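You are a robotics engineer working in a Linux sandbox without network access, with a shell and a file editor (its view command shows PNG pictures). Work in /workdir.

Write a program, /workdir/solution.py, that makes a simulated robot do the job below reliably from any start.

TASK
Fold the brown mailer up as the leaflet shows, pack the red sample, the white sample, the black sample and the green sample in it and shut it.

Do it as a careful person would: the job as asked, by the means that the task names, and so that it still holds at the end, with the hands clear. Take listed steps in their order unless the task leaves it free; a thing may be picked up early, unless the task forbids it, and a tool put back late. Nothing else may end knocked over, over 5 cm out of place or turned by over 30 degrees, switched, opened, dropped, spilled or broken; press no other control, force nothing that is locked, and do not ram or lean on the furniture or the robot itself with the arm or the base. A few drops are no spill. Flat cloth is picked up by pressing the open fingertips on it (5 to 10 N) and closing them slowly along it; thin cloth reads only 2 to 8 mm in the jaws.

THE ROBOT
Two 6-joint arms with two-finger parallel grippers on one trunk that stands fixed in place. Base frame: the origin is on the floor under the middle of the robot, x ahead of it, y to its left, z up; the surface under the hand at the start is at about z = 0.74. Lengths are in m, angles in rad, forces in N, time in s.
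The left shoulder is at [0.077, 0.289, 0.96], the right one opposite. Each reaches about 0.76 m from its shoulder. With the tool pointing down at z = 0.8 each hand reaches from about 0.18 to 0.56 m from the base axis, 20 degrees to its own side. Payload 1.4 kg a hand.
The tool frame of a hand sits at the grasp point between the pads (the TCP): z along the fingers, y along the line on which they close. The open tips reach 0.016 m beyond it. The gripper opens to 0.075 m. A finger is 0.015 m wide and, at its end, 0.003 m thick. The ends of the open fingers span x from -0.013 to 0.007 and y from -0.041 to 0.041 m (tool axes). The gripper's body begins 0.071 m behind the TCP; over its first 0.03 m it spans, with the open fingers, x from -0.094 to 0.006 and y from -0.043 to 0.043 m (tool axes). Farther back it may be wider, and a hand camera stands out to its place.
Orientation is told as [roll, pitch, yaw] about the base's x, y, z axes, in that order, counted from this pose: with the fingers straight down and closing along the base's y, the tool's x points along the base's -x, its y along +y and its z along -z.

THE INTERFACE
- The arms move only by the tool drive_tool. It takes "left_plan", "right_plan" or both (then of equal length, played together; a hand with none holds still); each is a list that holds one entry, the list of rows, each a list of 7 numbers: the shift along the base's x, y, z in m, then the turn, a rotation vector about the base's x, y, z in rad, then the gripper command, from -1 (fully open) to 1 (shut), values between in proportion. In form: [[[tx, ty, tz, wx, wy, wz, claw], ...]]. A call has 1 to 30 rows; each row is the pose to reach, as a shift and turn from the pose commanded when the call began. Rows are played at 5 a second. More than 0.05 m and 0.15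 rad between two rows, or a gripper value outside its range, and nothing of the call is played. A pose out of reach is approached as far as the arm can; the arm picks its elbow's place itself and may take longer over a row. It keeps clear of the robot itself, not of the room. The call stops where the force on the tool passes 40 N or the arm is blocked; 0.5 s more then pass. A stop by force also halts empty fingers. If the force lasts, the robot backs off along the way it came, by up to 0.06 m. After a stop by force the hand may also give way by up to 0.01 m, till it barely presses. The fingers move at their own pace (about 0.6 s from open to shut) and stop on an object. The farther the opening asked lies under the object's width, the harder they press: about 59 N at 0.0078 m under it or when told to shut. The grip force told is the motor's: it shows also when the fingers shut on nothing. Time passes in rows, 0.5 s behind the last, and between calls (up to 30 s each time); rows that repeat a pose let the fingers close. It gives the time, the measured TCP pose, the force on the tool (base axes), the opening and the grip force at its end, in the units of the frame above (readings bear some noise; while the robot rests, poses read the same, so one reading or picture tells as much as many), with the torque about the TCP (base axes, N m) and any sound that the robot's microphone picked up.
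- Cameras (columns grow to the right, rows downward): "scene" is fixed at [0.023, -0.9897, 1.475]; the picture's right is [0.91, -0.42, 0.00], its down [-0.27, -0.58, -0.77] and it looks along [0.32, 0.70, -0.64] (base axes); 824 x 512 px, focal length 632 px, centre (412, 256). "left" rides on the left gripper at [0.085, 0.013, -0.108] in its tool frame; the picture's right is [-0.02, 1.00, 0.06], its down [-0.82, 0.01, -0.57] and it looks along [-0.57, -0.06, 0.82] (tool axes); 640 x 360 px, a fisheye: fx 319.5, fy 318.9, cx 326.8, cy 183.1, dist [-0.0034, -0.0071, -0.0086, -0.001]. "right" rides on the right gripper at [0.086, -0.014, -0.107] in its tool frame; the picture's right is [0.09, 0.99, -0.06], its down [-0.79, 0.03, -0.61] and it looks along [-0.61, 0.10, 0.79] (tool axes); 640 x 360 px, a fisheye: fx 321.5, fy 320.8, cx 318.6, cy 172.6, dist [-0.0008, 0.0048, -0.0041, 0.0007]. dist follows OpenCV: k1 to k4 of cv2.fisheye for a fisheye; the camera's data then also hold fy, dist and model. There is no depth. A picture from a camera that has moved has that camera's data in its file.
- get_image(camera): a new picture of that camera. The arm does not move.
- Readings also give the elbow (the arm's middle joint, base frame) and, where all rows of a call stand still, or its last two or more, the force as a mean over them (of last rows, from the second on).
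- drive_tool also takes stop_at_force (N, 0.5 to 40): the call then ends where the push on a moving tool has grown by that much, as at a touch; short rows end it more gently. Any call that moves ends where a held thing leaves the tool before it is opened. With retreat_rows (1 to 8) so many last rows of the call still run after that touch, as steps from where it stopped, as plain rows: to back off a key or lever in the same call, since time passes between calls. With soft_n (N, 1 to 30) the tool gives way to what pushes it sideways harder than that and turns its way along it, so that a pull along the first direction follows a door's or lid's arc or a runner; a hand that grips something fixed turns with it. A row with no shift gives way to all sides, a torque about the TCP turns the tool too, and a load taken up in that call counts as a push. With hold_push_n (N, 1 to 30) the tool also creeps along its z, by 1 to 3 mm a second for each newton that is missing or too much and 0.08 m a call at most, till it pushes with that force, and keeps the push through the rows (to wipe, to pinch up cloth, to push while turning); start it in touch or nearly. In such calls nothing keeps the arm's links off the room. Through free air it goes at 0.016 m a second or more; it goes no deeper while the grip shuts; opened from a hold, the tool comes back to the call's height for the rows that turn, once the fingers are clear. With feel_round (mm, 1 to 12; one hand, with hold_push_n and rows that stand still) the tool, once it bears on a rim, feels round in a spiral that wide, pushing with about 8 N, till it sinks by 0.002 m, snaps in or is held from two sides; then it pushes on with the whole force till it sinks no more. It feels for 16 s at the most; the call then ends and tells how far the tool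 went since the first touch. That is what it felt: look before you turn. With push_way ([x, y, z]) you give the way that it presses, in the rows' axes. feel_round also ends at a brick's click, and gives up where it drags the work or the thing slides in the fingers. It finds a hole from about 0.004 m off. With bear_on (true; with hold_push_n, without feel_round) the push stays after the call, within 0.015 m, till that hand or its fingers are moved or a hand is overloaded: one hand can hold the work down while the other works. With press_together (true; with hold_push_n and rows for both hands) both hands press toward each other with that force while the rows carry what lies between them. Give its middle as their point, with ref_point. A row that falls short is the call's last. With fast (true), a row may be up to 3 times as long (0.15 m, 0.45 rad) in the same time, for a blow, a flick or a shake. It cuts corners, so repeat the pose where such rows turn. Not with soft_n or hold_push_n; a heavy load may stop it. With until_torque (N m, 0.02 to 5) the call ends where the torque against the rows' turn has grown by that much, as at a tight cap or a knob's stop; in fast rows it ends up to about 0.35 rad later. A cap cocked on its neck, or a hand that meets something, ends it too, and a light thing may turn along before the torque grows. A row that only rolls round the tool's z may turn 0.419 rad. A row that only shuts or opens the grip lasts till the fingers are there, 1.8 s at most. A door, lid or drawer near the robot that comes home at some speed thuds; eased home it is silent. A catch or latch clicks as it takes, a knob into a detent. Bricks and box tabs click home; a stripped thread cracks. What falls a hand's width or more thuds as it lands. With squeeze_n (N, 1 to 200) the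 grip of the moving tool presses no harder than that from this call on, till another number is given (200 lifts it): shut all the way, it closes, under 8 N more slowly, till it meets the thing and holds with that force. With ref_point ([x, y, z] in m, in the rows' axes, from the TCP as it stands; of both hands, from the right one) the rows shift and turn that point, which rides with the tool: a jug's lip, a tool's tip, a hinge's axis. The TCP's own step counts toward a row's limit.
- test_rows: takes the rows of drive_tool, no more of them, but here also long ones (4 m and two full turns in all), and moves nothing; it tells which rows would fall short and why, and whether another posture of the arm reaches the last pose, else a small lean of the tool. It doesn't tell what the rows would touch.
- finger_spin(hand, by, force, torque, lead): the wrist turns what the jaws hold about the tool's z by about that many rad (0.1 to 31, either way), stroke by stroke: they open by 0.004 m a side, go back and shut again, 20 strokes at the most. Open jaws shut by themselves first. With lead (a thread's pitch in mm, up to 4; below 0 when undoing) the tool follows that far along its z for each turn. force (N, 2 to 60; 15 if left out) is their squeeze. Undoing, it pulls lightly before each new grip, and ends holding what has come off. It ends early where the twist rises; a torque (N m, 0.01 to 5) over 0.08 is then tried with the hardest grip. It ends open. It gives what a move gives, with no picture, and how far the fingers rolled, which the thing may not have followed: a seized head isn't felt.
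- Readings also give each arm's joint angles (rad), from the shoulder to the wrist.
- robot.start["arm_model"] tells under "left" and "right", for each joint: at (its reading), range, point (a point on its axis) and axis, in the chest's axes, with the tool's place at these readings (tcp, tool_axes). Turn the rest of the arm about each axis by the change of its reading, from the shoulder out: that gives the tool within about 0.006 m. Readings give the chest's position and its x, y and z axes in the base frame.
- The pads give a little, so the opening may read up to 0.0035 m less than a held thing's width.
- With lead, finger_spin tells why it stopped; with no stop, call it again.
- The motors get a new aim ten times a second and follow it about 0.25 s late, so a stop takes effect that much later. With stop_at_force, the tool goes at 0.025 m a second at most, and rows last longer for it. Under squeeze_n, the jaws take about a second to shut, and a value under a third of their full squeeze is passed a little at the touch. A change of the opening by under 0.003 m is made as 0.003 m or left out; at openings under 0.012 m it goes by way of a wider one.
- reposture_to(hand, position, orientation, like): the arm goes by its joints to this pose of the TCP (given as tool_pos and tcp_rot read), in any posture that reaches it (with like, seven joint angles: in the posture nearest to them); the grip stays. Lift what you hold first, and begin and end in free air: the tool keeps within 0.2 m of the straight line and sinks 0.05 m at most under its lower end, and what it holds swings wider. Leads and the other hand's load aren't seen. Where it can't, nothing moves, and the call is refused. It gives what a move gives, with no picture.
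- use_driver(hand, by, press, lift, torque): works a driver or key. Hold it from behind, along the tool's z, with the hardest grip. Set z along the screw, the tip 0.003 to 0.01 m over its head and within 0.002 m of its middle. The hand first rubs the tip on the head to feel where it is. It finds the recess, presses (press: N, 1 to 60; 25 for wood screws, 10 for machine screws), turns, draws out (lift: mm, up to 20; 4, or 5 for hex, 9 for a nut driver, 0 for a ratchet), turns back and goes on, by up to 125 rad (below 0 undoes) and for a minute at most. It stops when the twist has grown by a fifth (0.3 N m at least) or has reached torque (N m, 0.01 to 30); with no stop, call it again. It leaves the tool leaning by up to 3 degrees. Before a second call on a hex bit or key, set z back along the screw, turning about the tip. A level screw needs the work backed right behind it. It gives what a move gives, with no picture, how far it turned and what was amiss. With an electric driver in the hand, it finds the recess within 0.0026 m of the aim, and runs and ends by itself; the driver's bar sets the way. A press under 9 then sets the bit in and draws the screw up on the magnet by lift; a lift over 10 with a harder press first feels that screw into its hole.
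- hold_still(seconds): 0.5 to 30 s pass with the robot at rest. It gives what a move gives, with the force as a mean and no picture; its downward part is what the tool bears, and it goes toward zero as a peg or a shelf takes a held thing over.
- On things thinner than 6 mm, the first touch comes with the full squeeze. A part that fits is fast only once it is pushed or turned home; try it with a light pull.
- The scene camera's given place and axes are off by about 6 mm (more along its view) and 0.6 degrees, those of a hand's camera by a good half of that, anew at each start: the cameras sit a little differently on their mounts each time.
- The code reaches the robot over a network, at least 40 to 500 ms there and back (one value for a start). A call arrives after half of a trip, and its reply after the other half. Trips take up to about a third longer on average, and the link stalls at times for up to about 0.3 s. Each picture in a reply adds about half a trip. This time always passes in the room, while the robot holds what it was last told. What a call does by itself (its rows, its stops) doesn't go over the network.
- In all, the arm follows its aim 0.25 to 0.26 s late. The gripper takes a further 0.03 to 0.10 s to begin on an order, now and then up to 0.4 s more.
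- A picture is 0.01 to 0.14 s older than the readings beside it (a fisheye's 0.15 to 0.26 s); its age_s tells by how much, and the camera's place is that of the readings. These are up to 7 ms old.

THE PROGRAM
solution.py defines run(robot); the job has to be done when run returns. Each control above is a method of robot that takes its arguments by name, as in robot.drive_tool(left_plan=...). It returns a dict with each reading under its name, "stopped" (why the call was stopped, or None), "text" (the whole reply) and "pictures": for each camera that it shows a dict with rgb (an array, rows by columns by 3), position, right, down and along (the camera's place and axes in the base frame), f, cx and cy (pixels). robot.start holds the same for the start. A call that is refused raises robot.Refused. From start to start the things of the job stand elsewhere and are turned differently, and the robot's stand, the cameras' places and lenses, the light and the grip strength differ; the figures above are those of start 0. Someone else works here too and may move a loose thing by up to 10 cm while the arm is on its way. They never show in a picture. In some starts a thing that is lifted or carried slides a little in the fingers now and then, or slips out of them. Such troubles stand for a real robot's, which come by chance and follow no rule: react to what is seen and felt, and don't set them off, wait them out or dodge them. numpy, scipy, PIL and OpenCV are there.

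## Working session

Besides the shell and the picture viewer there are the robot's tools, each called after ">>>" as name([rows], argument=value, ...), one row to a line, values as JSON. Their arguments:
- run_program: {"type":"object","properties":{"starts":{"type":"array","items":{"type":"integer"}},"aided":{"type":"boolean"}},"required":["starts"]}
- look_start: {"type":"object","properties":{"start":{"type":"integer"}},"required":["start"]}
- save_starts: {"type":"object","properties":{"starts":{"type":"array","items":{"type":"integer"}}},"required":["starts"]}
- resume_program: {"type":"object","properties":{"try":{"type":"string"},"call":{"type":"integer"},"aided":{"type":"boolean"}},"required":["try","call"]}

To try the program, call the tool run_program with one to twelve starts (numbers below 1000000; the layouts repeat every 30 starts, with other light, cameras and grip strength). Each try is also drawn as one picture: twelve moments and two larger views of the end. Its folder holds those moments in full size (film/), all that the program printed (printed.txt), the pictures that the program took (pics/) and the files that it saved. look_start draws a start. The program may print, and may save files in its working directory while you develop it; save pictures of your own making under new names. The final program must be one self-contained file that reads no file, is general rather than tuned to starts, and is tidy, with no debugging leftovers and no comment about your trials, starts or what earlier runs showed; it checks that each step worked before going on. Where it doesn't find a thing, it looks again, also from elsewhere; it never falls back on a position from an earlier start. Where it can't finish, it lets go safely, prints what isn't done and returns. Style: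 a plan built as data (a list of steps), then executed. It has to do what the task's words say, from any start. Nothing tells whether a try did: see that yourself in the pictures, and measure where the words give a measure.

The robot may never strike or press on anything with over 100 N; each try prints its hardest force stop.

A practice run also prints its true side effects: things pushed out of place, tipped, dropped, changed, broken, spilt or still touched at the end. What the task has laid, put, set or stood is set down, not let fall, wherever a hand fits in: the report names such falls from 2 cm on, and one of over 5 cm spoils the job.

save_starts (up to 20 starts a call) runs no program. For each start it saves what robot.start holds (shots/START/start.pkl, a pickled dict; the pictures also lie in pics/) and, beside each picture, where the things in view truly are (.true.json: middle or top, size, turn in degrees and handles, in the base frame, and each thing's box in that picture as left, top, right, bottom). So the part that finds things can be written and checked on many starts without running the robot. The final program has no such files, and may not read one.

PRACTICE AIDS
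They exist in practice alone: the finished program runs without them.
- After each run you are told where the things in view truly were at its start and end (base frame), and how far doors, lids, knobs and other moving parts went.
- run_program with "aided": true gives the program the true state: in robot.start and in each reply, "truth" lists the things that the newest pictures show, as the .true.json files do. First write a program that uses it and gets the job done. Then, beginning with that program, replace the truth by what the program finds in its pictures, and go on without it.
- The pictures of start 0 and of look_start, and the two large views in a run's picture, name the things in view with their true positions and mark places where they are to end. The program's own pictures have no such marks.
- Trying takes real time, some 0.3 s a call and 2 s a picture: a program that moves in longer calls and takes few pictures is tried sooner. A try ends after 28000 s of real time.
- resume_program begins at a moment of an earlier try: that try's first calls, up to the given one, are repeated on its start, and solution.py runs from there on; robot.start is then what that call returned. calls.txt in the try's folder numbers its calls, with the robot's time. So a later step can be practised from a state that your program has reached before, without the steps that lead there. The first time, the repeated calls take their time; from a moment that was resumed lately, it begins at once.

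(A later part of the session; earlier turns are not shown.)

```bash
cd /workdir && dev/tr 084_start35 164 176; echo; dev/tr 084_start56 136 148; echo; dev/tr 084_start58 160 190 | grep -v "|$" | head -30; echo; diff <(sed -n '/^def roll_side/,/^def side_stands/p' tmp/src_070/60_fold.py) <(sed -n '/^def roll_side/,/^def side_stands/p' src/60_fold.py)
```

```text
164 lock_firs L -21,180,118 g0  |
165 visit R -11,-72,124 g58  |
166 visit L -70,124,171 g75 R -70,-124,171 g73  | lfe90
170 press_sid R -9,-73,64 g59 F-1,0,9  | M(416,26,748,-16,0)
171 press_sid R -13,-75,59 g59 F-2,0,22  |
172 roll_side L -11,99,60 g65 F-4,1,11  |
173 roll_side L -13,121,62 g36 R -6,-67,73 g59 stopped in row 6 (left hand): the force on the tool passed its limit a | M(415,30,748,-16,0)
174 start_afr L -10,115,62 g36  |
175 start_afr L -13,120,62 g36  |
176 let_go L -13,120,62 g66 R -7,-67,72 g75  | M(418,29,748,-14,0)


138 press_sid L -75,126,170 g75 R -7,-72,64 g57 F-4,0,12  | M(422,38,738,-16,0)
139 press_sid R -10,-73,60 g57 F-2,-2,23  |
140 roll_side L -12,98,59 g65 F-2,1,9  |
141 roll_side L 11,111,54 g34 F-9,4,29 R -7,-76,59 g57 F-2,-3,23  | M(436,34,738,-22,0) rW-3
142 make_up_h  |
143 make_up_h L 11,112,53 g34 F-10,3,34  |
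144 make_up_h  |
145 make_up_h  |
146 roll_side L 34,123,61 g12 R 0,-69,74 g57 stopped in row 2 (left hand): the force on the tool passed its limit a | M(445,37,738,-24,0)
147 start_afr  |
148 start_afr  |


160 lift_wall R 37,-109,35 g2  | rbe76 B86
165 stand_wal L 5,73,59 g66 F-1,0,14 R 34,-109,32 g2 F0,0,8  | lfe98
167 stand_wal R -7,-201,125 g0  | B88 F92
169 roll_side R -8,-89,13 g36 F-2,0,4  | rI54 rO90 rfe90 rT99 rbe90
170 roll_side R -9,-91,9 g33  | rI58
171 roll_side R -7,-102,10 g8  | rI111 rT69
172 roll_side R -15,-105,-2 g9 F-2,0,24 heard: click, click | rI100 rT81
175 press_sid R -15,-75,56 g56 F-3,1,24  | rT95 rI86
178 visit L -71,124,170 g75 R -70,-124,170 g74  | lfe90
184 roll_side L -8,92,50 g65  | lT93 lI21 lO90
185 roll_side L -8,89,8 g33  | lI59 lT98
186 roll_side L -7,100,9 g8  | lI107 lT74
187 roll_side L -11,104,-1 g9 F-2,-2,25 heard: click, click | lI98 lT82
190 press_sid L -13,75,60 g59 F-1,-1,24  | lT95 lI86

3,19c3,13
<     def pushing(y, z, inward, lean, gap=0, force=(0, 0, 0)):
<         return aim((-8, y, z), tilt(inward) @ tilt(0, lean), gap, (2, -gap / 2 - 2, 15), force)
< 
<     def raising(angle, radius, *rest):
<         return pushing(103 + radius * cos(angle) + 2 * sin(angle), radius * sin(angle) - 2 * cos(angle), *rest)
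< 
<     def rolling(angle, radius, gap, push=2):
<         return pushing(98 + radius * cos(angle) + 2 * sin(angle), 65 + radius * sin(angle) - 2 * cos(angle), 0, 27, gap,
<                        (0, -push * sin(angle), push * cos(angle)))
< 
<     path = [pushing(*row, 10) for row in ((244, 60, 12), (243, 18, 12), (242, 10, 14), (240, 7, 16), (230, 7, 22),
<                                           (220, 7, 26))]
<     path += [raising(*row) for row in ((18.5, 113, 28, 10), (40, 105, 32, 20), (65, 98, 25, 27, 20),
<                                        (80, 102, 15, 27, 45), (92, 106, 8, 27, 70))]
<     job.go(hand, path + [rolling(115, 42, 75), rolling(140, 42, 75), rolling(160, 42, 75), rolling(180, 44, 72)])
<     job.go(hand, [rolling(200, 46, 65), rolling(220, 48, 52), rolling(235, 52, 42, 0),
<                   astride(36, 12, 88, 3), astride(34, 10, 90, 3)], wait=0.4)
---
>     path = [pushing(*row, 10) for row in ((244, 110, 12), (243, 18, 12), (242, 10, 14), (240, 7, 16), (230, 7, 22), (220, 7, 26))]
>     path += [raising(18.5, 113, 28, 10), raising(40, 105, 32, 20)]
>     if job.folds[f"{hand} inner"] < 15:
>         path += [raising(65, 98, 25, 27, 20), raising(80, 102, 15, 27, 45), raising(92, 106, 8, 27, 70)]
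>         path += [rolling(*row) for row in ((115, 42, 75), (140, 42, 75), (160, 42, 75), (180, 44, 72), (180, 44, 72),
>                                            (180, 44, 72), (200, 46, 65), (220, 48, 52))]
>     else:  # its creases have gone soft, so the outer finger has to keep the outer wall up
>         path += [pushing(y, z, inward, 27, gap) for y, z, inward, gap in (
>             (163, 46, 32, 0), (148, 46, 30, 0), (128, 56, 30, 0), (104, 66, 30, 0), (78, 83, 30, 30), (62, 80, 30, 48),
>             (60, 62, 18, 46), (62, 42, 8, 42))]
>     job.go(hand, path + [rolling(235, 52, 42, 0), astride(36, 12, 88, 3), astride(34, 10, 90, 3)], wait=0.4)
23,27c17,21
<         need(5 < job.hands.gap(hand) < 16, f"the {hand} side is not in the fingers")
<         job.go(hand, [astride(0, 9)] * 4 + [astride(0, 9, down=18), astride(0, 4, down=25)], wait=0.8, squeeze_n=10)
<         if "click" in job.hands.heard:
<             break
<         job.go(hand, [astride(0, 4), *[astride(22, 4, 95)] * 2, astride(22, 11, 95)], wait=0.4, squeeze_n=200)
---
>         if 5 < job.hands.gap(hand) < 16:
>             job.go(hand, [astride(0, 9)] * 4 + [astride(0, 9, down=18), astride(0, 4, down=25)], wait=0.8, squeeze=10)
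>             if "click" in job.hands.heard:
>                 break
>         job.go(hand, [astride(0, 4), *[astride(22, 4, 95)] * 2, astride(22, 11, 95)], wait=0.4, squeeze=FULL_SQUEEZE)
28a23
>         job.go(hand, [rolling(*row, 0) for row in ((235, 52, 42), (220, 48, 52), (200, 46, 65), (180, 44, 75), (130, 60, 75))])
30,31c25,26
<     job.go(hand, [astride(0, 4, down=2), astride(30, 4, 97), astride(30, 4, 97), astride(30, 85, 97)], squeeze_n=200)
<     job.folds.update({f"{hand} {part}": 90 for part in ("outer", "top", "inner", "front ear", "back ear")})
---
>     job.go(hand, [astride(0, 4, down=2), *[astride(30, 4, 97)] * 2, astride(30, 85, 97)], squeeze=FULL_SQUEEZE)
>     job.folds.update(side_folds(hand, 90, 90, 90))
44,58c39,47
< def build_box(job):
<     if job.folds["right outer"] > 80:
<         press_side(job, "right")
<     else:
<         stand_walls(job)
<         roll_side(job, "right")
<         press_side(job, "right")
<         job.go("left", [on_ears(90), on_ears(90, 30), aim((-20, 180, 120), tilt(22, 10, 45))])
<     roll_side(job, "left")
<     press_side(job, "left")
< 
< 
< def box_stands(job):
<     views = job.inspect()
<     return all([job.gauge(views, name, 2, 90) > 80 for name in ("front", "back", "left outer", "right outer")])
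---
> def lock_first_side(job):
>     job.visit(LOOKOUT)
>     job.go("left", pin((-12, 8), tilt(22, 24), 15))
>     unroll_side(job, "right")
>     crease_walls(job)
>     stand_walls(job)
>     roll_side(job, "right")
>     press_side(job, "right")
>     job.go("left", [on_ears(90), on_ears(90, 30), aim((-20, 180, 120), tilt(22, 10, 45))])
61,74c50,54
< def berth_box(job):
<     """Take the box by a side and slide it to where both hands reach its lid."""
<     for _ in range(4):
<         start = job.eyes.spot
<         if all(abs(start - job.berth) < (5, 10, 2.5)):
<             return
<         hand = "left" if start[1] + job.berth[1] > 0 else "right"
<         job.visit(HOME, np.eye(4), [OTHER[hand]])
<         job.go(hand, [astride(40, 100), astride(40, 32), astride(0, 32)], wait=0.8, squeeze_n=SQUEEZE)
<         job.eyes.state[Eyes.SPOT] = job.berth
<         job.go(hand, [astride(0, 33)], speed=60, wait=0.2)
<         job.go(hand, [astride(40, 32)] * 3 + [astride(40, 100)], squeeze_n=200)
<         job.inspect()
<     raise Trouble("the box does not follow the hand")
---
> def lock_second_side(job):
>     press_side(job, "right")
>     unroll_side(job, "left")
>     roll_side(job, "left")
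>     press_side(job, "left")
76a57
> def side_stands(hand, job):
```

```bash
cd /workdir && cat src/40_hands.py; ls runs/074_start17/
```

```text
# ---------------------------------------------------------------- moving the hands

Aim = namedtuple("Aim", "pose gap wrench")
FULL_SQUEEZE = 200


class Trouble(Exception):
    """A step has not gone as it should."""


def need(condition, otherwise):
    if not condition:
        raise Trouble(otherwise)


def tilt(inward=0, forward=0, spin=0):
    """An attitude of the hand, counted from fingers down; the fingers then point inward and forward."""
    return turn(y=-forward) @ turn(x=-inward) @ turn(z=spin)


def aim(place, attitude=np.eye(4), gap=0, point=TIP, force=(0, 0, 0), torque=(0, 0, 0), contact=None):
    """The hand with this point of it at the place, exerting a force there (or at contact) and a torque."""
    pose = shift(*place) @ attitude @ DOWN @ shift(*np.negative(point))
    lever = pose[:3, :3] @ (contact or point)
    return Aim(pose, gap, np.r_[force, np.cross(lever, force) + torque])


def placed(frame, goal, side=1):
    """An aim, given in this frame and mirrored if side is -1, in the room."""
    mirror = np.diag([1, side, 1, 1])
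    axes = (frame @ mirror)[:3, :3]
    return Aim(frame @ mirror @ goal.pose @ mirror, goal.gap, np.r_[axes @ goal.wrench[:3], side * axes @ goal.wrench[3:]])


def blend(first, second, share):
    return Aim(between(first.pose, second.pose, share), *(a + (b - a) * share for a, b in zip(first[1:], second[1:])))


def strides(first, second, longest, widest):
    step = change(first, second)
    return max(norm(step[:3]) / longest, norm(step[3:]) / widest)


class Hands:
    """Moves the tools to their true aims. The joints are springs, so a force is made by aiming beyond."""

    def __init__(self, robot, eyes):
        self.robot, self.eyes, self.reading = robot, eyes, robot.start
        self.sent, self.aims, self.drift = {}, {}, {}
        self.heard, self.squeeze = "", FULL_SQUEEZE
        for hand in SIDE:
            self.start_afresh(hand, self.gap(hand))

    def gap(self, hand):
        return 1000 * self.reading[f"{hand}_opening"]

    def joints(self, hand):
        roll, pitch, yaw = np.degrees(self.reading[f"{hand}_tcp_rot"])
        place = np.multiply(self.reading[f"{hand}_tool_pos"], 1000)
        return joints_for(hand, shift(*place) @ turn(z=yaw) @ turn(y=pitch) @ turn(x=roll) @ DOWN)[0]

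    def pose(self, hand):
        return self.eyes.tool(hand, self.joints(hand))

    def shortfall(self, hand):
        return carry(self.aims[hand].pose, TIP) - carry(self.pose(hand), TIP)

    def start_afresh(self, hand, gap):
        """Command the pose that the hand has, so that the pose from which the next rows count is known."""
        with suppress(self.robot.Refused):
            self.robot.reposture_to(hand=hand, position=list(self.reading[f"{hand}_tool_pos"]),
                                    orientation=list(self.reading[f"{hand}_tcp_rot"]),
                                    like=list(self.reading[f"{hand}_joint angles"]))
        self.sent[hand] = links(hand, self.joints(hand))[-1]
        self.aims[hand] = Aim(self.pose(hand), gap, np.zeros(6))
        self.drift[hand] = self.joints(hand), np.zeros(6)

    def view(self, camera):
        picture = self.robot.get_image(camera=camera)["pictures"][camera]
        return View(camera, picture, {hand: self.joints(hand) for hand in SIDE}, {hand: self.gap(hand) for hand in SIDE})

    def swing(self, hand, goal, start=None):
        """The way to an aim on which all joints turn evenly."""
        start = start or self.aims[hand]
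        first, last = (self.eyes.joints(hand, end.pose)[0] for end in (start, goal))
        count = int(strides(start.pose, goal.pose, 80, 13) + abs(last - first)[5] / 60) + 1
        return [blend(start, goal, share)._replace(pose=self.eyes.tool(hand, first + (last - first) * share))
                for share in np.arange(1, count) / count] + [goal]

    def move(self, paths, speed=150, wait=0, squeeze=None):
        """Lead each hand along its list of aims, in step with the other, then wait for so many seconds.

        A squeeze holds until another is given.
        """
        self.heard, self.squeeze = "", squeeze or self.squeeze
        rows = [{hand: self.aims[hand] for hand in paths}]
        for index in range(max(map(len, paths.values()))):
            legs = {hand: (rows[-1][hand], path[min(index, len(path) - 1)]) for hand, path in paths.items()}
            count = int(np.ceil(max(max(strides(a.pose, b.pose, speed / 5, 7.5), abs(b.gap - a.gap) / 25,
                                        norm(b.wrench[:3] - a.wrench[:3]) / 6, 1) for a, b in legs.values()) - 1e-6))
            rows += [{hand: blend(*leg, (row + 1) / count) for hand, leg in legs.items()} for row in range(count)]
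        rows = rows[1:] + rows[-1:] * round(5 * wait)
        while rows:
            rows = self.play(rows)

    def make_up_height(self, hand):
        """Press or lift a little more till the hand, which rubs on something, is at the height of its aim."""
        for _ in range(4):
            goal, low = self.aims[hand], self.shortfall(hand)[2]
            if abs(low) > 2:
                self.move({hand: [goal._replace(wrench=goal.wrench + np.eye(6)[2] * np.clip(low / 2.5, -2, 3))]}, wait=0.2)

    def command(self, hand, goal):
        """The pose to ask for: beyond the aim by what the friction and the wanted force take up."""
        joints = self.eyes.joints(hand, goal.pose)[0]
        before, way = self.drift[hand]
        way = np.clip(way + 2 * (joints - before), -1, 1)
        self.drift[hand] = joints, way
        joints = joints + way * JOINT_LAG + joint_torques(hand, joints, goal.wrench) / JOINT_STIFFNESS
        pose = links(hand, np.clip(joints, *JOINT_RANGE))[-1]
        return shift(x=max(0, -before_trunk(arm_balls(hand, pose, goal.gap)))) @ pose

    def play(self, rows):
        """Send the rows, and return those that are left if the robot breaks off."""
        orders, last = [], self.sent
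        for index, row in enumerate(rows):
            poses = {hand: self.command(hand, goal) for hand, goal in row.items()}
            count = 1 + int(max(strides(last[hand], poses[hand], 49, 8.4) for hand in row))
            orders += [(index, {hand: between(last[hand], poses[hand], (part + 1) / count) for hand in row})
                       for part in range(count)]
            last = poses
        for first in range(0, len(orders), 30):
            batch = orders[first:first + 30]
            plans = {f"{hand}_plan": [[self.order(hand, poses[hand], rows[index][hand].gap) for index, poses in batch]]
                     for hand in rows[0]}
            try:
                self.reading = self.robot.drive_tool(**plans, squeeze_n=self.squeeze)
            except self.robot.Refused as refusal:
                raise Trouble(refusal) from refusal
            text, stopped = self.reading["text"], self.reading["stopped"]
            self.heard += "".join(re.findall(r"heard:.*", text))
            if stopped or "out of reach" in text:
                number = re.search(r"row (\d+)", stopped or text)
                index = batch[min(int(number[1]), len(batch)) - 1 if number else 0][0]
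                return self.take_up(rows[index:], stopped)
            self.sent.update(batch[-1][1])
            self.aims.update(rows[batch[-1][0]])
        return []

    def take_up(self, rows, stopped):
        """The rows to go on with after a finger has lost touch, or after a jolt while pressing."""
        holding = {hand: goal for hand, goal in self.aims.items() if hand not in rows[0]}
        for hand, goal in {**(holding if stopped else {}), **rows[0]}.items():
            self.start_afresh(hand, goal.gap)
        need(stopped, "a pose was out of reach")
        rows = [{**holding, **row} for row in rows]
        if "left the tool" not in stopped:
            hand = "left" if "left hand" in stopped else "right"
            need("force" in stopped and norm(rows[0][hand].wrench[:3]) > 3, stopped)
            rows = [{**row, hand: row[hand]._replace(wrench=0.75 * row[hand].wrench)} for row in rows]
        return [{**self.aims, **holding}] * 2 + rows

    def order(self, hand, pose, gap):
        step = change(self.sent[hand], pose)
        return np.r_[step[:3] / 1000, np.radians(step[3:]), np.clip(1 - 2 * gap / WIDEST, -1, 1)].tolist()


calls.txt
film
film.png
log.pkl
out.txt
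pics
printed.txt
solution.py
states.pkl
```

```bash
cd /workdir && diff <(sed -n '/^def press_side/,/^def at_berth/p' runs/074_start17/solution.py) <(sed -n '/^def press_side/,/^def at_berth/p' src/60_fold.py); for s in 33 34 35 37 48 51 53 56 58 59; do echo "== $s"; dev/tr 084_start$s 110 215 | grep -m1 -B4 -A1 "M(" | cut -c1-130; done
```

```text
11a12,15
>     job.visit(LOOKOUT)
>     job.go("left", pin((-12, 8), tilt(22, 24), 15))
>     unroll_side(job, "right")
>     crease_walls(job)
19a24
>     unroll_side(job, "left")
26c31
<     slants = grid((0, 18, 35, 50), (0, 21, 34, 48)) if hand == "right" else [(90, 90)]
---
>     slants = grid((0, 18, 35, 51), (0, 20, 32, 44)) if hand == "right" else [(90, 90)]
28c33
<              for angles in ((0, 16, 6), (48, 36, 65)) for front, back in slants]
---
>              for angles in ((0, 16, 6), (12, 18, 28), (14, 34, 64), (48, 38, 62)) for front, back in slants]
== 33
128 press_sid R -14,-76,59 g58 F0,0,25  | rT95 rI86
129 lock_firs L -21,180,119 g0  | F90
130 visit L -21,180,119 g0 R -10,-72,123 g58  |
131 visit L -69,123,170 g75 R -70,-125,170 g72  |
135 press_sid R -26,-92,26 g59  | M(430,46,733,-20,0)
136 let_go R -27,-94,26 g75  |
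== 34
163 press_sid R -14,-76,56 g56 F0,0,24  | rT94 rI86
164 lock_firs L -22,181,119 g0  |
165 visit R -9,-72,123 g56  | lfe90
166 visit L -70,123,170 g75 R -71,-124,170 g74  |
170 press_sid R -12,-75,58 g59 F-2,-4,9  | M(409,95,732,-19,0)
171 press_sid R -14,-77,53 g59 F-4,-4,23  |
== 35
148 stand_wal L -39,100,120 g66  |
149 stand_wal L -39,75,95 g66  |
151 stand_wal L 2,73,59 g66 F-2,-2,14  | lfe98
152 stand_wal L 0,74,57 g62 F-1,-1,21  |
153 stand_wal R -7,-201,125 g0  | M(391,-4,748,0,0) F92
155 roll_side R -8,-87,10 g36  | rI56 rO90 rT98 rbe90
== 37
194 press_sid R -12,-75,59 g58 F-1,0,24  | rT94 rI86
195 lock_firs L -21,181,119 g0  |
196 visit R -9,-72,125 g58  |
197 visit L -70,124,170 g75 R -71,-124,169 g74  |
201 press_sid R -8,-75,63 g58 F-4,-2,10  | M(408,31,746,-12,0)
202 press_sid R -11,-76,59 g58 F-4,-4,24  |
== 48
163 lift_wall R 76,-102,44 g2  |
164 lift_wall L -17,12,0 g0 F1,0,18 R 35,-108,32 g2  | rbe75 B89
165 stand_wal L -16,12,0 g0 F1,-2,12 R 33,-109,29 g2 F1,1,9  |
166 stand_wal L -41,100,119 g66  |
167 stand_wal L -40,74,93 g66  | M(391,-4,732,-1,0)
169 stand_wal L 2,73,58 g66 F-1,-1,14  | lfe94
== 51
155 roll_side R -6,-99,83 g30  |
156 press_sid R -13,-74,63 g59 F2,0,11  |
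157 press_sid R -17,-78,57 g59 F0,2,21  | rT95 rI86
158 lock_firs L -20,181,119 g0 R -17,-78,57 g59 F0,0,24  |
159 visit R -14,-73,123 g59  | M(388,29,742,-5,0)
160 visit L -72,124,169 g75 R -71,-125,169 g74  | lfe90
== 53
171 press_sid R -14,-76,58 g59 F0,1,24  | rT95 rI86
172 lock_firs L -22,182,118 g0  |
173 visit R -10,-72,123 g59  |
174 visit L -69,124,170 g74 R -71,-125,170 g75  | lfe90
178 press_sid R -11,-75,60 g57 F-1,-2,11  | M(417,31,733,-17,0)
179 press_sid R -14,-77,56 g57 F-2,-1,22  |
== 56
120 stand_wal R -5,-201,126 g0  | F92
122 roll_side R -5,-88,14 g36  | rI52 rO90 rfe90 rT99 rbe90
123 roll_side R -6,-90,10 g32  | rI58
124 roll_side R -5,-102,11 g8  | rI111 rT69
125 roll_side L 5,67,69 g62 R -2,-99,3 g9 stopped in row 10 (right hand): the force on the tool passed its limitheard: click, clic
126 start_afr L 4,68,68 g62  |
== 58
149 lift_wall L -15,12,1 g0 F-1,2,19 R -63,-102,39 g2  |
150 lift_wall R -38,-111,27 g2 F-2,-1,4  | rfe72 F79
151 lift_wall  |
152 crease_wa R -60,-102,67 g30  | rfe87 F45
153 lift_wall L -14,11,1 g0 F0,1,14 R 90,-105,22 g2  | M(392,57,745,5,0) rbe88
154 lift_wall L -16,9,1 g0 F-2,0,17 R 60,-110,31 g2  | M(390,55,745,3,0) rbe75 B49
== 59
157 press_sid R -14,-75,57 g59 F0,1,23  | rT95 rI86
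158 lock_firs L -22,181,118 g0  |
159 visit R -11,-70,123 g59 F4,1,-1  |
160 visit L -70,123,169 g75 R -71,-124,168 g74  |
164 press_sid R -10,-73,63 g57 F-2,-2,12  | M(423,40,741,-22,0)
165 press_sid R -13,-76,58 g57 F-4,-3,22  |
```

```bash
cd /workdir && cat dev/tr dev/pics; dev/pics 084_start35 166-171 raw
```

```text
#!/usr/bin/env python
"tr RUN a b [w]: tips in mailer frame (w: world), forces, gaps per call; truth changes"
exec(open('/workdir/dev/load.py').read())
L=getlog(sys.argv[1]); a,b=map(int,sys.argv[2:4]); AB={"front wall": "F", "back wall": "B", "lid": "LID", "tuck flap": "TK"}; seen={}
for h in SIDE:
    for k, v in (("lid wing", "W"), ("front ear", "fe"), ("back ear", "be"), ("outer wall", "O"), ("wall top", "T"), ("inner wall", "I")): AB[f"{h} {k}"] = h[0] + v
I=lambda v:','.join('%d'%round(x) for x in v)
for e in L:
    o=''
    if 'left_tool_pos' in e and 'state' in e:
        y=eyes_at(e); M=shift(z=-y.table) if 'w' in sys.argv[4:] else inv(y.mailer()); q=jts(e); o='\n%d %s'%(e['n'],e.get('where','')[:9])
        for h in SIDE:
            v=np.r_[carry(M@y.tool(h,q[h]),TIP),e[h+'_opening']*1000,e[h+'_ft_force']]
            if abs(v-seen.get(h,0)).max()>2.5 and 'q' not in sys.argv[4:]: o+=' %s %s g%.0f'%(h[0].upper(),I(v[:3]),v[3])+(' F'+I(v[4:]) if abs(v[4:]).max()>3.5 else ''); seen[h]=v
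        o+=' '+(e['stopped'] or '')[:70]+''.join(re.findall('heard.*',e['text']))+' |'
    for t in e.get('truth',[]):
        k=t['name'].replace('brown mailer ','')
        if k in AB and abs(t['now']-seen.get(k,0))>2.5: o+=' %s%d'%(AB[k],round(t['now'])); seen[k]=t['now']
        if k=='brown mailer' or 'sample' in k:
            v=np.r_[np.multiply(t['centre'],1000),wrap(t['yaw']+90*(k=='brown mailer')),t.get('tilt',0)]
            if abs(v-seen.get(k,0)).max()>1.5: o+=' %s(%s)'%('M' if k=='brown mailer' else k[:3],I(v)); seen[k]=v
    if a<=e['n']<=b: print(o,end='')
print()
#!/usr/bin/env python
"pics RUN n n n ... : pictures of these calls with the model outline; or a-b"
exec(open('/workdir/dev/load.py').read())
L=getlog(sys.argv[1]); ns=[]
for a in sys.argv[2:]:
    if a[0].isdigit(): r=list(map(int,a.split('-'))); ns+=[e['n'] for e in L if r[0]<=e['n']<=r[-1] and len(e['pictures'])==1]
ims=[]
for n in ns:
    e=[x for x in L if x['n']==n][0]; y=eyes_at([x for x in L if x['n']>n and x['call']!='get_image'][0] if any(x['n']>n and x['call']!='get_image' for x in L) else e); v=viewat(L,n,y); im=cv2.imdecode(list(e['pictures'].values())[0]['rgb'],1)
    if 'raw' not in sys.argv:
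        for name,pose in panel_poses(e['folds']).items():
            for u in v.project(carry(y.mailer()@pose,EDGES[name][0])): cv2.circle(im,tuple(np.int32(np.clip(u,-999,9999)).tolist()),0,(0,0,255),-1)
    if v.camera=='scene':
        c=np.int32(np.clip(v.project(carry(y.mailer(),(20,0,50))),(176,99),(824-176,512-99))); im=cv2.resize(im[c[1]-99:c[1]+99,c[0]-176:c[0]+176],(640,360),interpolation=cv2.INTER_CUBIC)
    cv2.putText(im,'%d %s'%(n,v.camera),(5,20),0,.6,(255,255,0),2); ims.append(im)
c=1 if len(ims)==1 else 2 if len(ims) in(2,4) else 3 if len(ims)<13 else 4
sheet(ims,c,{1:800,2:640,3:520,4:400}[c])
```

```bash
cd /workdir && dev/pics 084_start35 166-171; dev/tr 084_start35 160 170; for s in 17 22 24 27; do echo == $s; dev/tr 074_start$s 120 215 | grep -A4 "lock_firs" | tail -5; done; cat src/10_arm.py | sed -n 1,85p
```

```text
160 roll_side R -13,-104,-3 g9 F-1,2,23 heard: click, click | rI99 rT81
161 roll_side R -9,-97,84 g30  |
162 press_sid R -10,-73,63 g58 F0,1,12  |
163 press_sid R -15,-75,57 g58 F2,1,23  | rT95 rI85
164 lock_firs L -21,180,118 g0  |
165 visit R -11,-72,124 g58  |
166 visit L -70,124,171 g75 R -70,-124,171 g73  | lfe90
170 press_sid R -9,-73,64 g59 F-1,0,9  | M(416,26,748,-16,0)
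== 17
149 lock_firs L -23,180,119 g0  |
150 visit R -11,-71,121 g58  |
151 visit L -71,124,173 g75 R -69,-125,170 g73  |
155 press_sid L -74,123,173 g75 R -11,-74,62 g59 F-3,0,12  |
156 press_sid R -15,-75,58 g59 F-3,-1,26  |
== 22
150 lock_firs L -22,180,119 g0  | rT95 rI86
151 visit R -11,-72,122 g58  |
152 visit L -70,125,170 g75 R -71,-126,170 g73  | lbe90
156 press_sid R -11,-74,61 g58 F1,2,11  |
157 press_sid R -15,-76,56 g58 F1,2,23  |
== 24
161 lock_firs L -21,181,119 g0  | rT95 rI86
162 visit R -9,-72,123 g59  |
163 visit L -70,124,170 g75 R -70,-124,171 g74  |
167 press_sid R -10,-74,63 g59 F-1,0,11  |
168 press_sid R -16,-75,58 g59 F1,0,24  |
== 27
150 lock_firs L -21,182,119 g0  | M(394,45,741,1,0) rT94 rI86
151 visit R -10,-72,123 g56  | lfe90
152 visit L -70,124,170 g75 R -71,-125,170 g74  | lbe90
156 press_sid L -74,125,170 g75 R -8,-74,63 g58 F0,0,11  |
157 press_sid R -13,-76,58 g58 F-1,0,24  |
# ---------------------------------------------------------------- the arms

SIDE = {"left": 1, "right": -1}
OTHER = {"left": "right", "right": "left"}
DOWN = np.diag([-1.0, 1, -1, 1])
UPPER_ARM, FOREARM, ELBOW_BEND, WRIST = 264, 252.2, 13.76, 74
WRIST_TO_TOOL = shift(44, 0, 166.7)
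JOINT_RANGE = np.array([(-143, 143), (-88, 118), (2, 175), (-88, 88), (-88, 88), (-118, 118)]).T
JOINT_MIDDLE = np.array([0, 40, 86, 40, 0, 0])
JOINT_STIFFNESS = np.radians([80e3, 80e3, 80e3, 10e3, 10e3, 10e3])
JOINT_LAG = np.array([0.27, 0.27, 0.27, 0.3, 0.25, 0.3])
WIDEST = 75
TIP = (2, 0, 16)


def arm_base(hand):
    return shift(60, 300 * SIDE[hand], 960)


def links(hand, joints):
    """The poses of the six joints and of the tool."""
    poses = [arm_base(hand) @ turn(z=joints[0])]
    for link in (shift(x=20) @ turn(y=joints[1]),
                 shift(z=UPPER_ARM) @ turn(y=joints[2] - ELBOW_BEND),
                 shift(z=FOREARM) @ turn(y=joints[3] + ELBOW_BEND),
                 shift(z=WRIST) @ turn(x=joints[4]),
                 turn(z=joints[5]),
                 WRIST_TO_TOOL):
        poses.append(poses[-1] @ link)
    return poses


def joints_for(hand, pose):
    """The joint angles for a pose of the tool, and about how many degrees they have to spare."""
    wrist = inv(arm_base(hand)) @ pose @ inv(WRIST_TO_TOOL)
    swing = atan(wrist[1, 3], wrist[0, 3])
    wrist = turn(z=-swing) @ wrist
    pitch = atan(wrist[0, 2], wrist[2, 2]) % 360
    out, up = wrist[0, 3] - 20 - WRIST * sin(pitch), wrist[2, 3] - WRIST * cos(pitch)
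    bend = (out ** 2 + up ** 2 - UPPER_ARM ** 2 - FOREARM ** 2) / (2 * UPPER_ARM * FOREARM)
    bend = np.degrees(np.arccos(np.clip(bend, -1, 1)))
    shoulder = atan(out, up) - atan(FOREARM * sin(bend), UPPER_ARM + FOREARM * cos(bend))
    elbow = bend + ELBOW_BEND
    joints = np.array([swing, shoulder, elbow, pitch - shoulder - elbow,
                       atan(-wrist[1, 2], norm(wrist[1, :2])), atan(wrist[1, 0], wrist[1, 1])])
    stretch = (UPPER_ARM + FOREARM - np.hypot(out, up)) / 2
    return joints, min(*(joints - JOINT_RANGE[0]), *(JOINT_RANGE[1] - joints), stretch)


def joint_torques(hand, joints, wrench):
    *poses, tool = links(hand, joints)
    return np.array([pose[:3, axis] @ (np.cross(tool[:3, 3] - pose[:3, 3], wrench[:3]) + wrench[3:])
                     for pose, axis in zip(poses, (2, 1, 1, 1, 0, 2))])


@lru_cache(None)
def hand_balls(gap):
    """Balls (x, y, z, radius) that cover a hand, in its tool frame; the last two are the camera."""
    balls = []
    for z in range(12, -70, -9):
        half = 1.5 + 0.1 * (16 - z)
        back = np.interp(z, (-50, -47, -39, -22, 0, 16), (-93, -75, -55, -33, -13, -2))
        for x in np.linspace(3, back + 4, int(-back / 10) + 2):
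            balls += [(x, side * (gap / 2 + half), z, np.hypot(half, 5)) for side in (1, -1)]
    balls += [(x, y, -78, 13) for x in np.linspace(-86, -2, 6) for y in np.linspace(-40, 40, 5)]
    balls += [(-44, 0, z, 31) for z in (-110, -130, -150, -175)]
    return np.array(balls + [(10, 0, -123, 16), (40, 0, -123, 16), (87, -9, -117, 27), (87, 9, -117, 27)])


def before_trunk(balls):
    """About how far the balls keep out of the room that the robot guards before its trunk."""
    x, _, z, radius = balls.T
    return np.maximum(x - radius - 176, 2 * (z - radius - 865)).min()


def arm_balls(hand, pose, gap):
    """Balls that cover a hand and its arm."""
    _, shoulder, elbow, wrist, knuckle = links(hand, joints_for(hand, pose)[0])[:5]
    balls = hand_balls(round(gap)).copy()
    balls[:, :3] = carry(pose, balls[:, :3])
    bones = ((shoulder, elbow, 9), (elbow, wrist, 9), (wrist, knuckle, 3), (knuckle, knuckle @ shift(x=-65), 3))
    arm = [(*point, 40) for a, b, count in bones for point in np.linspace(a[:3, 3], b[:3, 3], count)]
    return np.r_[arm, balls]
```

View /workdir/tmp/a.png

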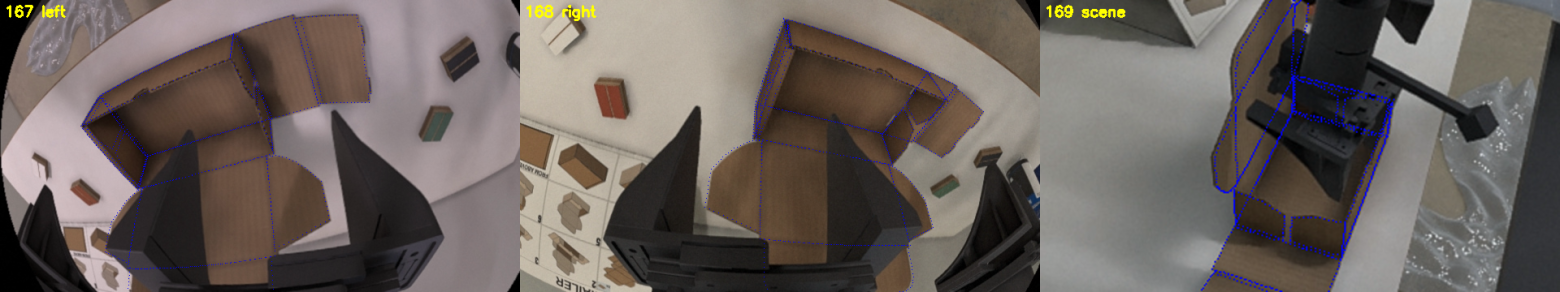

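```bash
cd /workdir && cat src/55_carry.py; cat dev/dry2.py; cat dev/load.py
```

```text
# ---------------------------------------------------------------- carrying samples

SQUEEZE, HOVER, MARGINS = 15, 55, (0, -4, -8)
Grip = namedtuple("Grip", "hand twist lean ahead", defaults=[0])
SLOTS = [(x, side * 42, lean, ahead) for x, lean, ahead in ((29, 38, -8), (-21, 22, 0)) for side in (1, -1)]
DOORSTEPS = ((0, 215), (0, 185), (30, 200), (-30, 200), (0, 245))


def on_sample(job, spot, grip, rise=0, gap=WIDEST, press=0):
    frame = shift(*spot[:2], job.eyes.table) @ turn(z=spot[2] + grip.twist)
    return placed(frame, aim((grip.ahead, 0, 6 + rise), tilt(0, grip.lean), gap, force=(0, 0, -press)))


def closely(path):
    """The aims of a path, with more between them."""
    yield path[0]
    for first, second in zip(path, path[1:]):
        count = int(strides(first.pose, second.pose, 22, 7)) + 1
        yield from (blend(first, second, (part + 1) / count) for part in range(count))


def clearance(job, hand, things, path):
    """About how many mm the arm has to spare along a path; things is a tree of points to keep off."""
    least = np.inf
    for goal in closely(path):
        balls = arm_balls(hand, goal.pose, goal.gap)
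        middles, radii = balls[:, :3], balls[:, 3]
        height = middles[:, 2] - radii - job.eyes.table
        clutter = np.maximum(job.table.room(middles) - radii - 10 + height / 7, height - 275) / 2
        least = min(least, 3 * (job.eyes.joints(hand, goal.pose)[1] - 2), before_trunk(balls) - 5, clutter.min(),
                    height[radii > 12].min() - 8, (things.query(middles)[0] - radii - height / 25).min() - 2)
        if least < min(MARGINS):
            break
    return least


def plan_carry(job, colour, choices):
    """A grip on the sample and a spot to which it can be carried, from the first list of spots that has one."""
    spot = job.samples[colour]
    others = [place for name, place in job.samples.items() if name != colour]
    card = carry(job.eyes.mailer(), card_points(job.folds, 8))
    things = cKDTree(np.vstack([card[card[:, 2] > job.eyes.table + 5], np.zeros((1, 3)),
                                *(sample_points(place, job.eyes.table + SAMPLE[2])[0] for place in others)]))
    hand = job.nearer_hand(spot)
    room_for = partial(clearance, job, hand, things)
    options = []
    for twist, cost in ((0, 0), (90, 15), (14, 20), (-14, 20), (27, 35), (-27, 35)):
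        for grip in (Grip(hand, twist + half, lean) for half in (0, 180) for lean in (0, 15, -15, 30, -28, 42)):
            room = room_for([on_sample(job, spot, grip)])
            if room > min(MARGINS):
                room = min(room, room_for(way_to(job, spot, grip)))
                awkward = cost + abs(grip.lean) / 2 + abs(wrap(spot[2] + grip.twist)) / 15
                options.append((awkward - min(room, 25), room, grip))
    for targets, margin, (_, room, grip) in product(choices, MARGINS, sorted(options)):
        for target in targets if room > margin else ():
            if (room_for([on_sample(job, target, grip)]) > margin + 8 and room_for(way_to(job, target, grip)) > margin
                    and room_for(skim(job, spot, target, grip)) > margin):
                return grip, target
    raise Trouble(f"no way to take the {colour} sample")


def way_to(job, spot, grip):
    """From the hand's home to where it hovers over a spot and sees it, coming down only at the end."""
    hover = on_sample(job, spot, grip._replace(ahead=grip.ahead - max(grip.lean, 0) / 2), HOVER)
    home = placed(np.eye(4), HOME, SIDE[grip.hand])
    return [home, *job.hands.swing(grip.hand, hover._replace(pose=shift(-10, 0, 45) @ hover.pose), home), hover]


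def skim(job, start, end, grip):
    """The way of a held sample from one spot to another, level and low over the table."""
    start, end = (on_sample(job, spot, grip, 28, 0) for spot in (start, end))
    return [goal._replace(pose=shift(z=end.pose[2, 3] - goal.pose[2, 3]) @ goal.pose)
            for goal in [start] + job.hands.swing(grip.hand, end, start)]


def take(job, colour, grip):
    """Go to the sample, look at it closely and grip it. Returns the spot where it lies."""
    before = job.samples[colour]
    way = way_to(job, before, grip)
    job.visit(HOME, np.eye(4))
    job.hands.move({grip.hand: way}, 200, 0.2)
    job.spy_closely(grip.hand, colour, before)
    if colour not in job.samples or any(abs(job.samples[colour] - before) > 15):
        job.hands.move({grip.hand: way[::-1]}, 200)
        raise Trouble(f"the {colour} sample is not where it was seen")
    spot = job.samples.pop(colour)
    job.hands.move({grip.hand: [on_sample(job, spot, grip, rise) for rise in (30, 18, 9, 3, 0)]}, wait=0.2)
    job.hands.move({grip.hand: [on_sample(job, spot, grip, gap=0)]}, wait=0.8, squeeze=SQUEEZE)
    still_held(job, colour, grip)
    return spot


def still_held(job, colour, grip):
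    width = SAMPLE[0 if grip.twist % 180 == 90 else 1]
    need(abs(job.hands.gap(grip.hand) - width) < 6, f"the {colour} sample is not in the fingers")


def put(job, spot, grip, height, gap, way_out):
    """Set the held sample down, open to the gap, rise and go on along the way out."""
    at = partial(on_sample, job, spot, grip)
    job.hands.move({grip.hand: [at(height + 8, 0), at(height + 3, 0), at(height, 0, 1.5)]}, 80, 0.2)
    job.hands.move({grip.hand: [at(height, gap)] * 4 + [at(height + 20, gap), at(height + 35, gap)]}, 80)
    job.hands.move({grip.hand: way_out}, squeeze=FULL_SQUEEZE)


def move_sample(job, colour, *choices):
    """Carry a sample to a spot that can be reached, from the first list of spots that has one."""
    grip, target = plan_carry(job, colour, choices)
    spot = take(job, colour, grip)
    job.hands.move({grip.hand: skim(job, spot, target, grip)})
    still_held(job, colour, grip)
    way = way_to(job, target, grip)[::-1]
    put(job, target, grip, 0, WIDEST, way[:1] * 2)
    seen = job.spy_closely(grip.hand, colour, target + (0, 0, wrap(grip.twist, 90)))
    job.hands.move({grip.hand: way}, 200)
    need(seen, f"the {colour} sample is not where it was put")


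def in_room(spot, x, y, yaw):
    """A spot given in the frame of another spot, in the room."""
    return np.r_[lay_out(spot, [(x, y, 0)])[0, 0, :2], spot[2] + yaw]


def lay_ready(job, colour, side):
    """Bring the sample to lie square beside the box, by way of a slanting spot if the wrist needs that."""
    doorsteps = np.array([in_room(job.eyes.spot, x, side * y, yaw) for x, y in DOORSTEPS for yaw in (90, 270)])

    def lies_at(spot, reach):
        off = job.samples[colour] - spot
        return norm(off[:2]) < reach and abs(wrap(off[2], 180)) < 12

    for _ in range(4):
        if any(lies_at(spot, 15) for spot in doorsteps):
            return
        slanting = [spot + (0, side * out, yaw) for out in (30, 80) for yaw in (45, 135, 90) for spot in doorsteps]
        move_sample(job, colour, doorsteps, [spot for spot in slanting if not lies_at(spot, 80)])
    raise Trouble(f"the {colour} sample does not lie ready")


def pack(job, colour):
    """Take the sample by its ends and set it into a free corner of the box."""
    berth_box(job, 2)
    take_stock(job)
    hand = job.nearer_hand(job.samples[colour])
    lay_ready(job, colour, SIDE[hand])
    job.inspect()
    need(at_berth(job, 3), "the box has been pushed aside")
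    in_box = partial(in_room, job.eyes.spot)
    taken = np.array([(0, 0, 0), *job.packed.values()])

    def worth(slot):
        return min(norm((taken - in_box(*slot[:2], 0))[:, :2], axis=1).min(), 42), slot[1] * SIDE[hand]

    x, y, lean, ahead = max(SLOTS, key=worth)
    slot, grip = in_box(x, y, 90), Grip(hand, -90, lean, ahead)
    job.samples[colour][2] = slot[2] + wrap(job.samples[colour][2] - slot[2], 180)
    spot = take(job, colour, grip)
    for *stations, speed in (((spot, 25), (in_box(x - 15, SIDE[hand] * 200, 90), 82), 150),
                             ((in_box(x - 10, y, 90), 82), (slot, 45), 120)):
        job.hands.move({hand: [on_sample(job, place, grip, rise, 0) for place, rise in stations]}, speed)
        still_held(job, colour, grip)
    put(job, slot, grip, CARD, 69, [on_sample(job, in_box(x - 15, y, 90), grip, 110, 69)])
    if job.upturned[colour]:
        job.packed[colour] = slot  # brown on brown it can't be seen, but the fingers have felt it all the way


def is_packed(job, colour):
    views = job.inspect()
    spots = np.array([in_room(job.eyes.spot, *spot) for spot in grid(range(-42, 43, 12), range(-72, 73, 12), range(0, 180, 30))])
    spot, match = find_packed(views[:2], colour, job.eyes.table + CARD, spots)
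    if match > 0.3:
        job.packed[colour] = spot
        job.samples.pop(colour, None)
    return colour in job.packed


"dry run of the skills on an ideal robot: dry2.py x,y,yaw ... [steps=a-b]"
exec(open('/workdir/dev/load.py').read())
sys.path.insert(0,'/workdir/dev'); import shape,inspect
@lru_cache(None)
def hc(g):
    A=shape.hand(g); X=[shape.cloud(V/1000,.008)*1000 for V in A.values()]; return np.vstack(X),sum([[k]*len(x) for k,x in zip(A,X)],[])
def pts(h,pose,g):
    X,n=hc(round(float(g)/5)*5); X=[carry(pose,X)]; n=list(n); P=links(h,joints_for(h,pose)[0]); o=[p[:3,3]/1000 for p in P]; a4=P[4][:3,0]; a3=P[3][:3,1]
    for k,a,b,r in (('j5',o[4]-a4*.03,o[4]-a4*.092,.031),('j4',o[3]-a3*.035,o[3]+a3*.035,.031),('fore',o[2],o[3],.035)):
        Y=np.vstack([shape.cyl(a,a+(b-a)*t,r,10) for t in np.linspace(.1,1,6)])*1000; X.append(Y); n+=[k]*len(Y)
    return np.vstack(X),n
W={}
def note(kind,v,info):
    f=[x for x in inspect.stack(0) if '/src/' in x.filename and x.filename.split('/')[-1][:2] not in('40','50')]; k=(kind,'%s:%d'%(f[0].function,f[0].lineno) if f else '')
    if k not in W or v<W[k][0]: W[k]=(round(v),info)
class Fake:
    Refused=ZeroDivisionError
    def __init__(s): s.s={h:[placed(np.eye(4),HOME,SIDE[h]).pose,75] for h in SIDE}; s.t=0; s.n=0; s.start=s.out()
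    def out(s):
        from scipy.spatial.transform import Rotation as Rot
        o=dict(text='',stopped=None,time_s=s.t)
        for h,(P,g) in s.s.items(): o.update({h+'_tool_pos':P[:3,3]/1000,h+'_tcp_rot':Rot.from_matrix((P@DOWN)[:3,:3]).as_euler('xyz'),h+'_opening':g/1000,h+'_ft_force':[0,0,0],h+'_joint angles':[]})
        return o
    def reposture_to(s,**k): pass
    def drive_tool(s,**k):
        s0=dict(s.s); P={h:k[h+'_plan'][0] for h in s.s if h+'_plan' in k}; s.n+=1; near=(999,)
        for i in range(len(list(P.values())[0])):
            for h in P:
                r=np.array(P[h][i]); Q=turn(*np.degrees(r[3:6]))@s0[h][0]; Q[:3,3]=s0[h][0][:3,3]+1000*r[:3]; assert strides(s.s[h][0],Q,50,8.59)<=1; s.s[h]=[Q,(1-r[6])*37.5]
                X,n=hc(round(float(s.s[h][1])/5)*5); X=carry(Q,X); x=np.maximum(X[:,0]-175,X[:,2]-850); near=min(near,(x.min(),h,n[x.argmin()]))
            s.t+=.2
        if near[0]<6: note('BODY',near[0],near[1:])
        s.t+=.8; return s.out()
play0=Hands.play
def play(self,rows,options):
    worst=(99,);low=(99,);lim=(99,)
    for i,row in list(enumerate(rows))[::-2]:
        A={**self.aims,**row}; C={h:pts(h,a.pose,a.gap) for h,a in A.items()}; (X,na),(Y,nb)=C.values(); d,j=cKDTree(Y).query(X,distance_upper_bound=30); a=d.argmin()
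        if d[a]<worst[0]: worst=(d[a],i,na[a],nb[j[a]])
        for h in row:
            X,n=C[h]; z=np.where([x[:2] in('f0','f1','f2') for x in n],9999,X[:,2]); a=z.argmin(); low=min(low,(z[a]-self.eyes.table,i,h,n[a]))
            q,sp=joints_for(h,row[h].pose); q2=q+joint_torques(h,q,row[h].wrench)/JOINT_STIFFNESS; lim=min(lim,(min(sp,*(q2-JOINT_RANGE[0]),*(JOINT_RANGE[1]-q2)),i,h,str(np.int32(q2))))
    if 'wide' in sys.argv:
        for h in rows[0]:
            X=np.vstack([carry(inv(self.eyes.mailer()),pts(h,r[h].pose,r[h].gap)[0]) for r in rows[::-2]]); X=X[X[:,2]<255]
            if len(X):
                p=X[abs(X[:,1]).argmax()]
                if abs(p[1])>325: note('WIDE',-abs(p[1]),(h,np.int32(p)))
    if worst[0]<22: note('ARMS',worst[0],worst[1:])
    if low[0]<10: note('TABLE',low[0],low[1:])
    if lim[0]<3: note('LIMIT',lim[0],lim[1:])
    return play0(self,rows,options)
Job.spy_closely=lambda s,h,c,spot:s.samples.__setitem__(c,spot.copy()) or True; Hands.play=play; Hands.shortfall=lambda *a:np.zeros(3); Job.look=lambda *a,**k:[]; Job.locate=lambda *a,**k:None; Job.spy=lambda s,v,c,spots:s.samples.__setitem__(c,spots.mean(0)) or True; Job.gauge=lambda s,v,name,*a,**k:s.folds[name]; need=lambda *a:None; peek=lambda *a:None; mark=lambda *a:None
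class Free:
    room=lambda s,p:np.full(p.shape[:-1],300.); inset=room
A=dict(a.split('=') for a in sys.argv[1:] if '=' in a); a,b=map(int,A.get('steps','3-99').split('-'))
for spot in [x for x in sys.argv[1:] if ',' in x]:
    W.clear(); f=Fake(); j=Job(f); j.eyes.state[-4:]=*map(float,spot.split(',')),742; j.eyes.fit=lambda *a,**k:1; j.table=Free(); j.route=[j.eyes.spot]; j.berth=j.eyes.spot
    j.samples={c:np.array(s,float) for c,s in zip(COLOURS,((300,400,0),(410,-377,-148),(270,-330,177),(507,345,-67)))}
    if a>3: j.visit(LOOKOUT)
    if a>16: j.folds["flap"]=44
    for st in make_plan()[a:b+1]:
        st.act(j,*st.arguments)
        if st.act is pack: k=len(j.packed); j.packed[st.arguments[0]]=in_room(j.eyes.spot,*SLOTS[[0,1,3,2][k]][:2],90); j.samples.pop(st.arguments[0],0); j.visit(LOOKOUT)
        elif st.check: st.check(j,*st.arguments)
    print('==',spot,'%.0fs %d calls'%(f.t,f.n))
    for k,v in W.items(): print(' ',*k,v[0],*v[1])
import sys,glob,pickle,time,os
os.chdir('/workdir')
for f in sorted(glob.glob('/workdir/src/[0-9]*.py')): exec(compile(open(f).read(),f,'exec'))
np.set_printoptions(precision=1,suppress=True,linewidth=200)
def readpose(d,h):
    r,p,y=np.degrees(d[h+'_tcp_rot']); return shift(*np.multiply(d[h+'_tool_pos'],1000))@turn(z=y)@turn(y=p)@turn(x=r)@DOWN
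def oldviews(path):
    L=pickle.load(open(path+'/log.pkl','rb')); V=[]; T={}
    for d in L:
        for t in d.get('truth',[]): T[t['name']]=t
        if d['tag']=='pic':
            for c,p in d['pictures'].items(): V.append(View(c,p,{h:joints_for(h,readpose(d,h))[0] for h in SIDE},{h:d[h+'_opening']*1000 for h in SIDE}))
    return V,T
def sheet(ims,cols,w,path='tmp/a.png'):
    ims=[cv2.resize(np.uint8(np.clip(i,0,255)),(w,int(w*ims[0].shape[0]/ims[0].shape[1])),interpolation=cv2.INTER_AREA) for i in ims]; ims+=[ims[0]*0]*(-len(ims)%cols)
    cv2.imwrite(path,np.vstack([np.hstack(ims[i:i+cols]) for i in range(0,len(ims),cols)])[...,::-1])
SURV=(1,2,4,7,9,12,15,16,19,20,24,25)
def surveyed(s):
    V,T=oldviews(f'runs/049_start{s}'); e=Eyes(); e.state,e.doubt,sl=pickle.load(open(f'tmp/s{s}.pkl','rb'))
    for v,x in zip(V,sl): v.slack=x
    e.develop(V); return V,T,e
def getlog(d):
    if '_' not in d: d,=[os.path.basename(x) for x in glob.glob('runs/%s_*'%d)]
    return pickle.load(open('runs/%s/log.pkl'%d,'rb'))
def eyes_at(e):
    y=Eyes(); y.state=e['state'].copy(); y.white=dict(e['white']); return y
def jts(e): return {h:joints_for(h,readpose(e,h))[0] for h in SIDE}
def viewat(L,n,y=None):
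    e=[x for x in L if x['n']==n][0]; r=[x for x in L if x['n']<=n and 'left_tool_pos' in x][-1]; (c,p),=e['pictures'].items()
    v=View(c,{**p,'rgb':cv2.imdecode(p['rgb'],1)},jts(r),{h:r[h+'_opening']*1000 for h in SIDE})
    if y is not False: (y or eyes_at(e)).develop([v])
    return v
def truthat(L,n):
    T={}
    for e in L:
        if e['n']<=n:
            for t in e.get('truth',[]): T[t['name']]=t
    return T
def jobat(d,n):
    if '_' not in d: d,=[os.path.basename(x) for x in glob.glob('runs/%s_*'%d)]
    dd,e,h,t=pickle.loads(pickle.load(open('runs/%s/states.pkl'%d,'rb'))[n][1]); j=Job.__new__(Job); vars(j).update(dd); j.eyes=Eyes(); vars(j.eyes).update(e)
    j.hands=Hands.__new__(Hands); h['aims']={k:Aim(*v) for k,v in h['aims'].items()}; vars(j.hands).update(h); j.hands.eyes=j.eyes
    if t: j.table=Table.__new__(Table); vars(j.table).update(t); j.table.distances=np.float64(j.table.distances)
    return j
```

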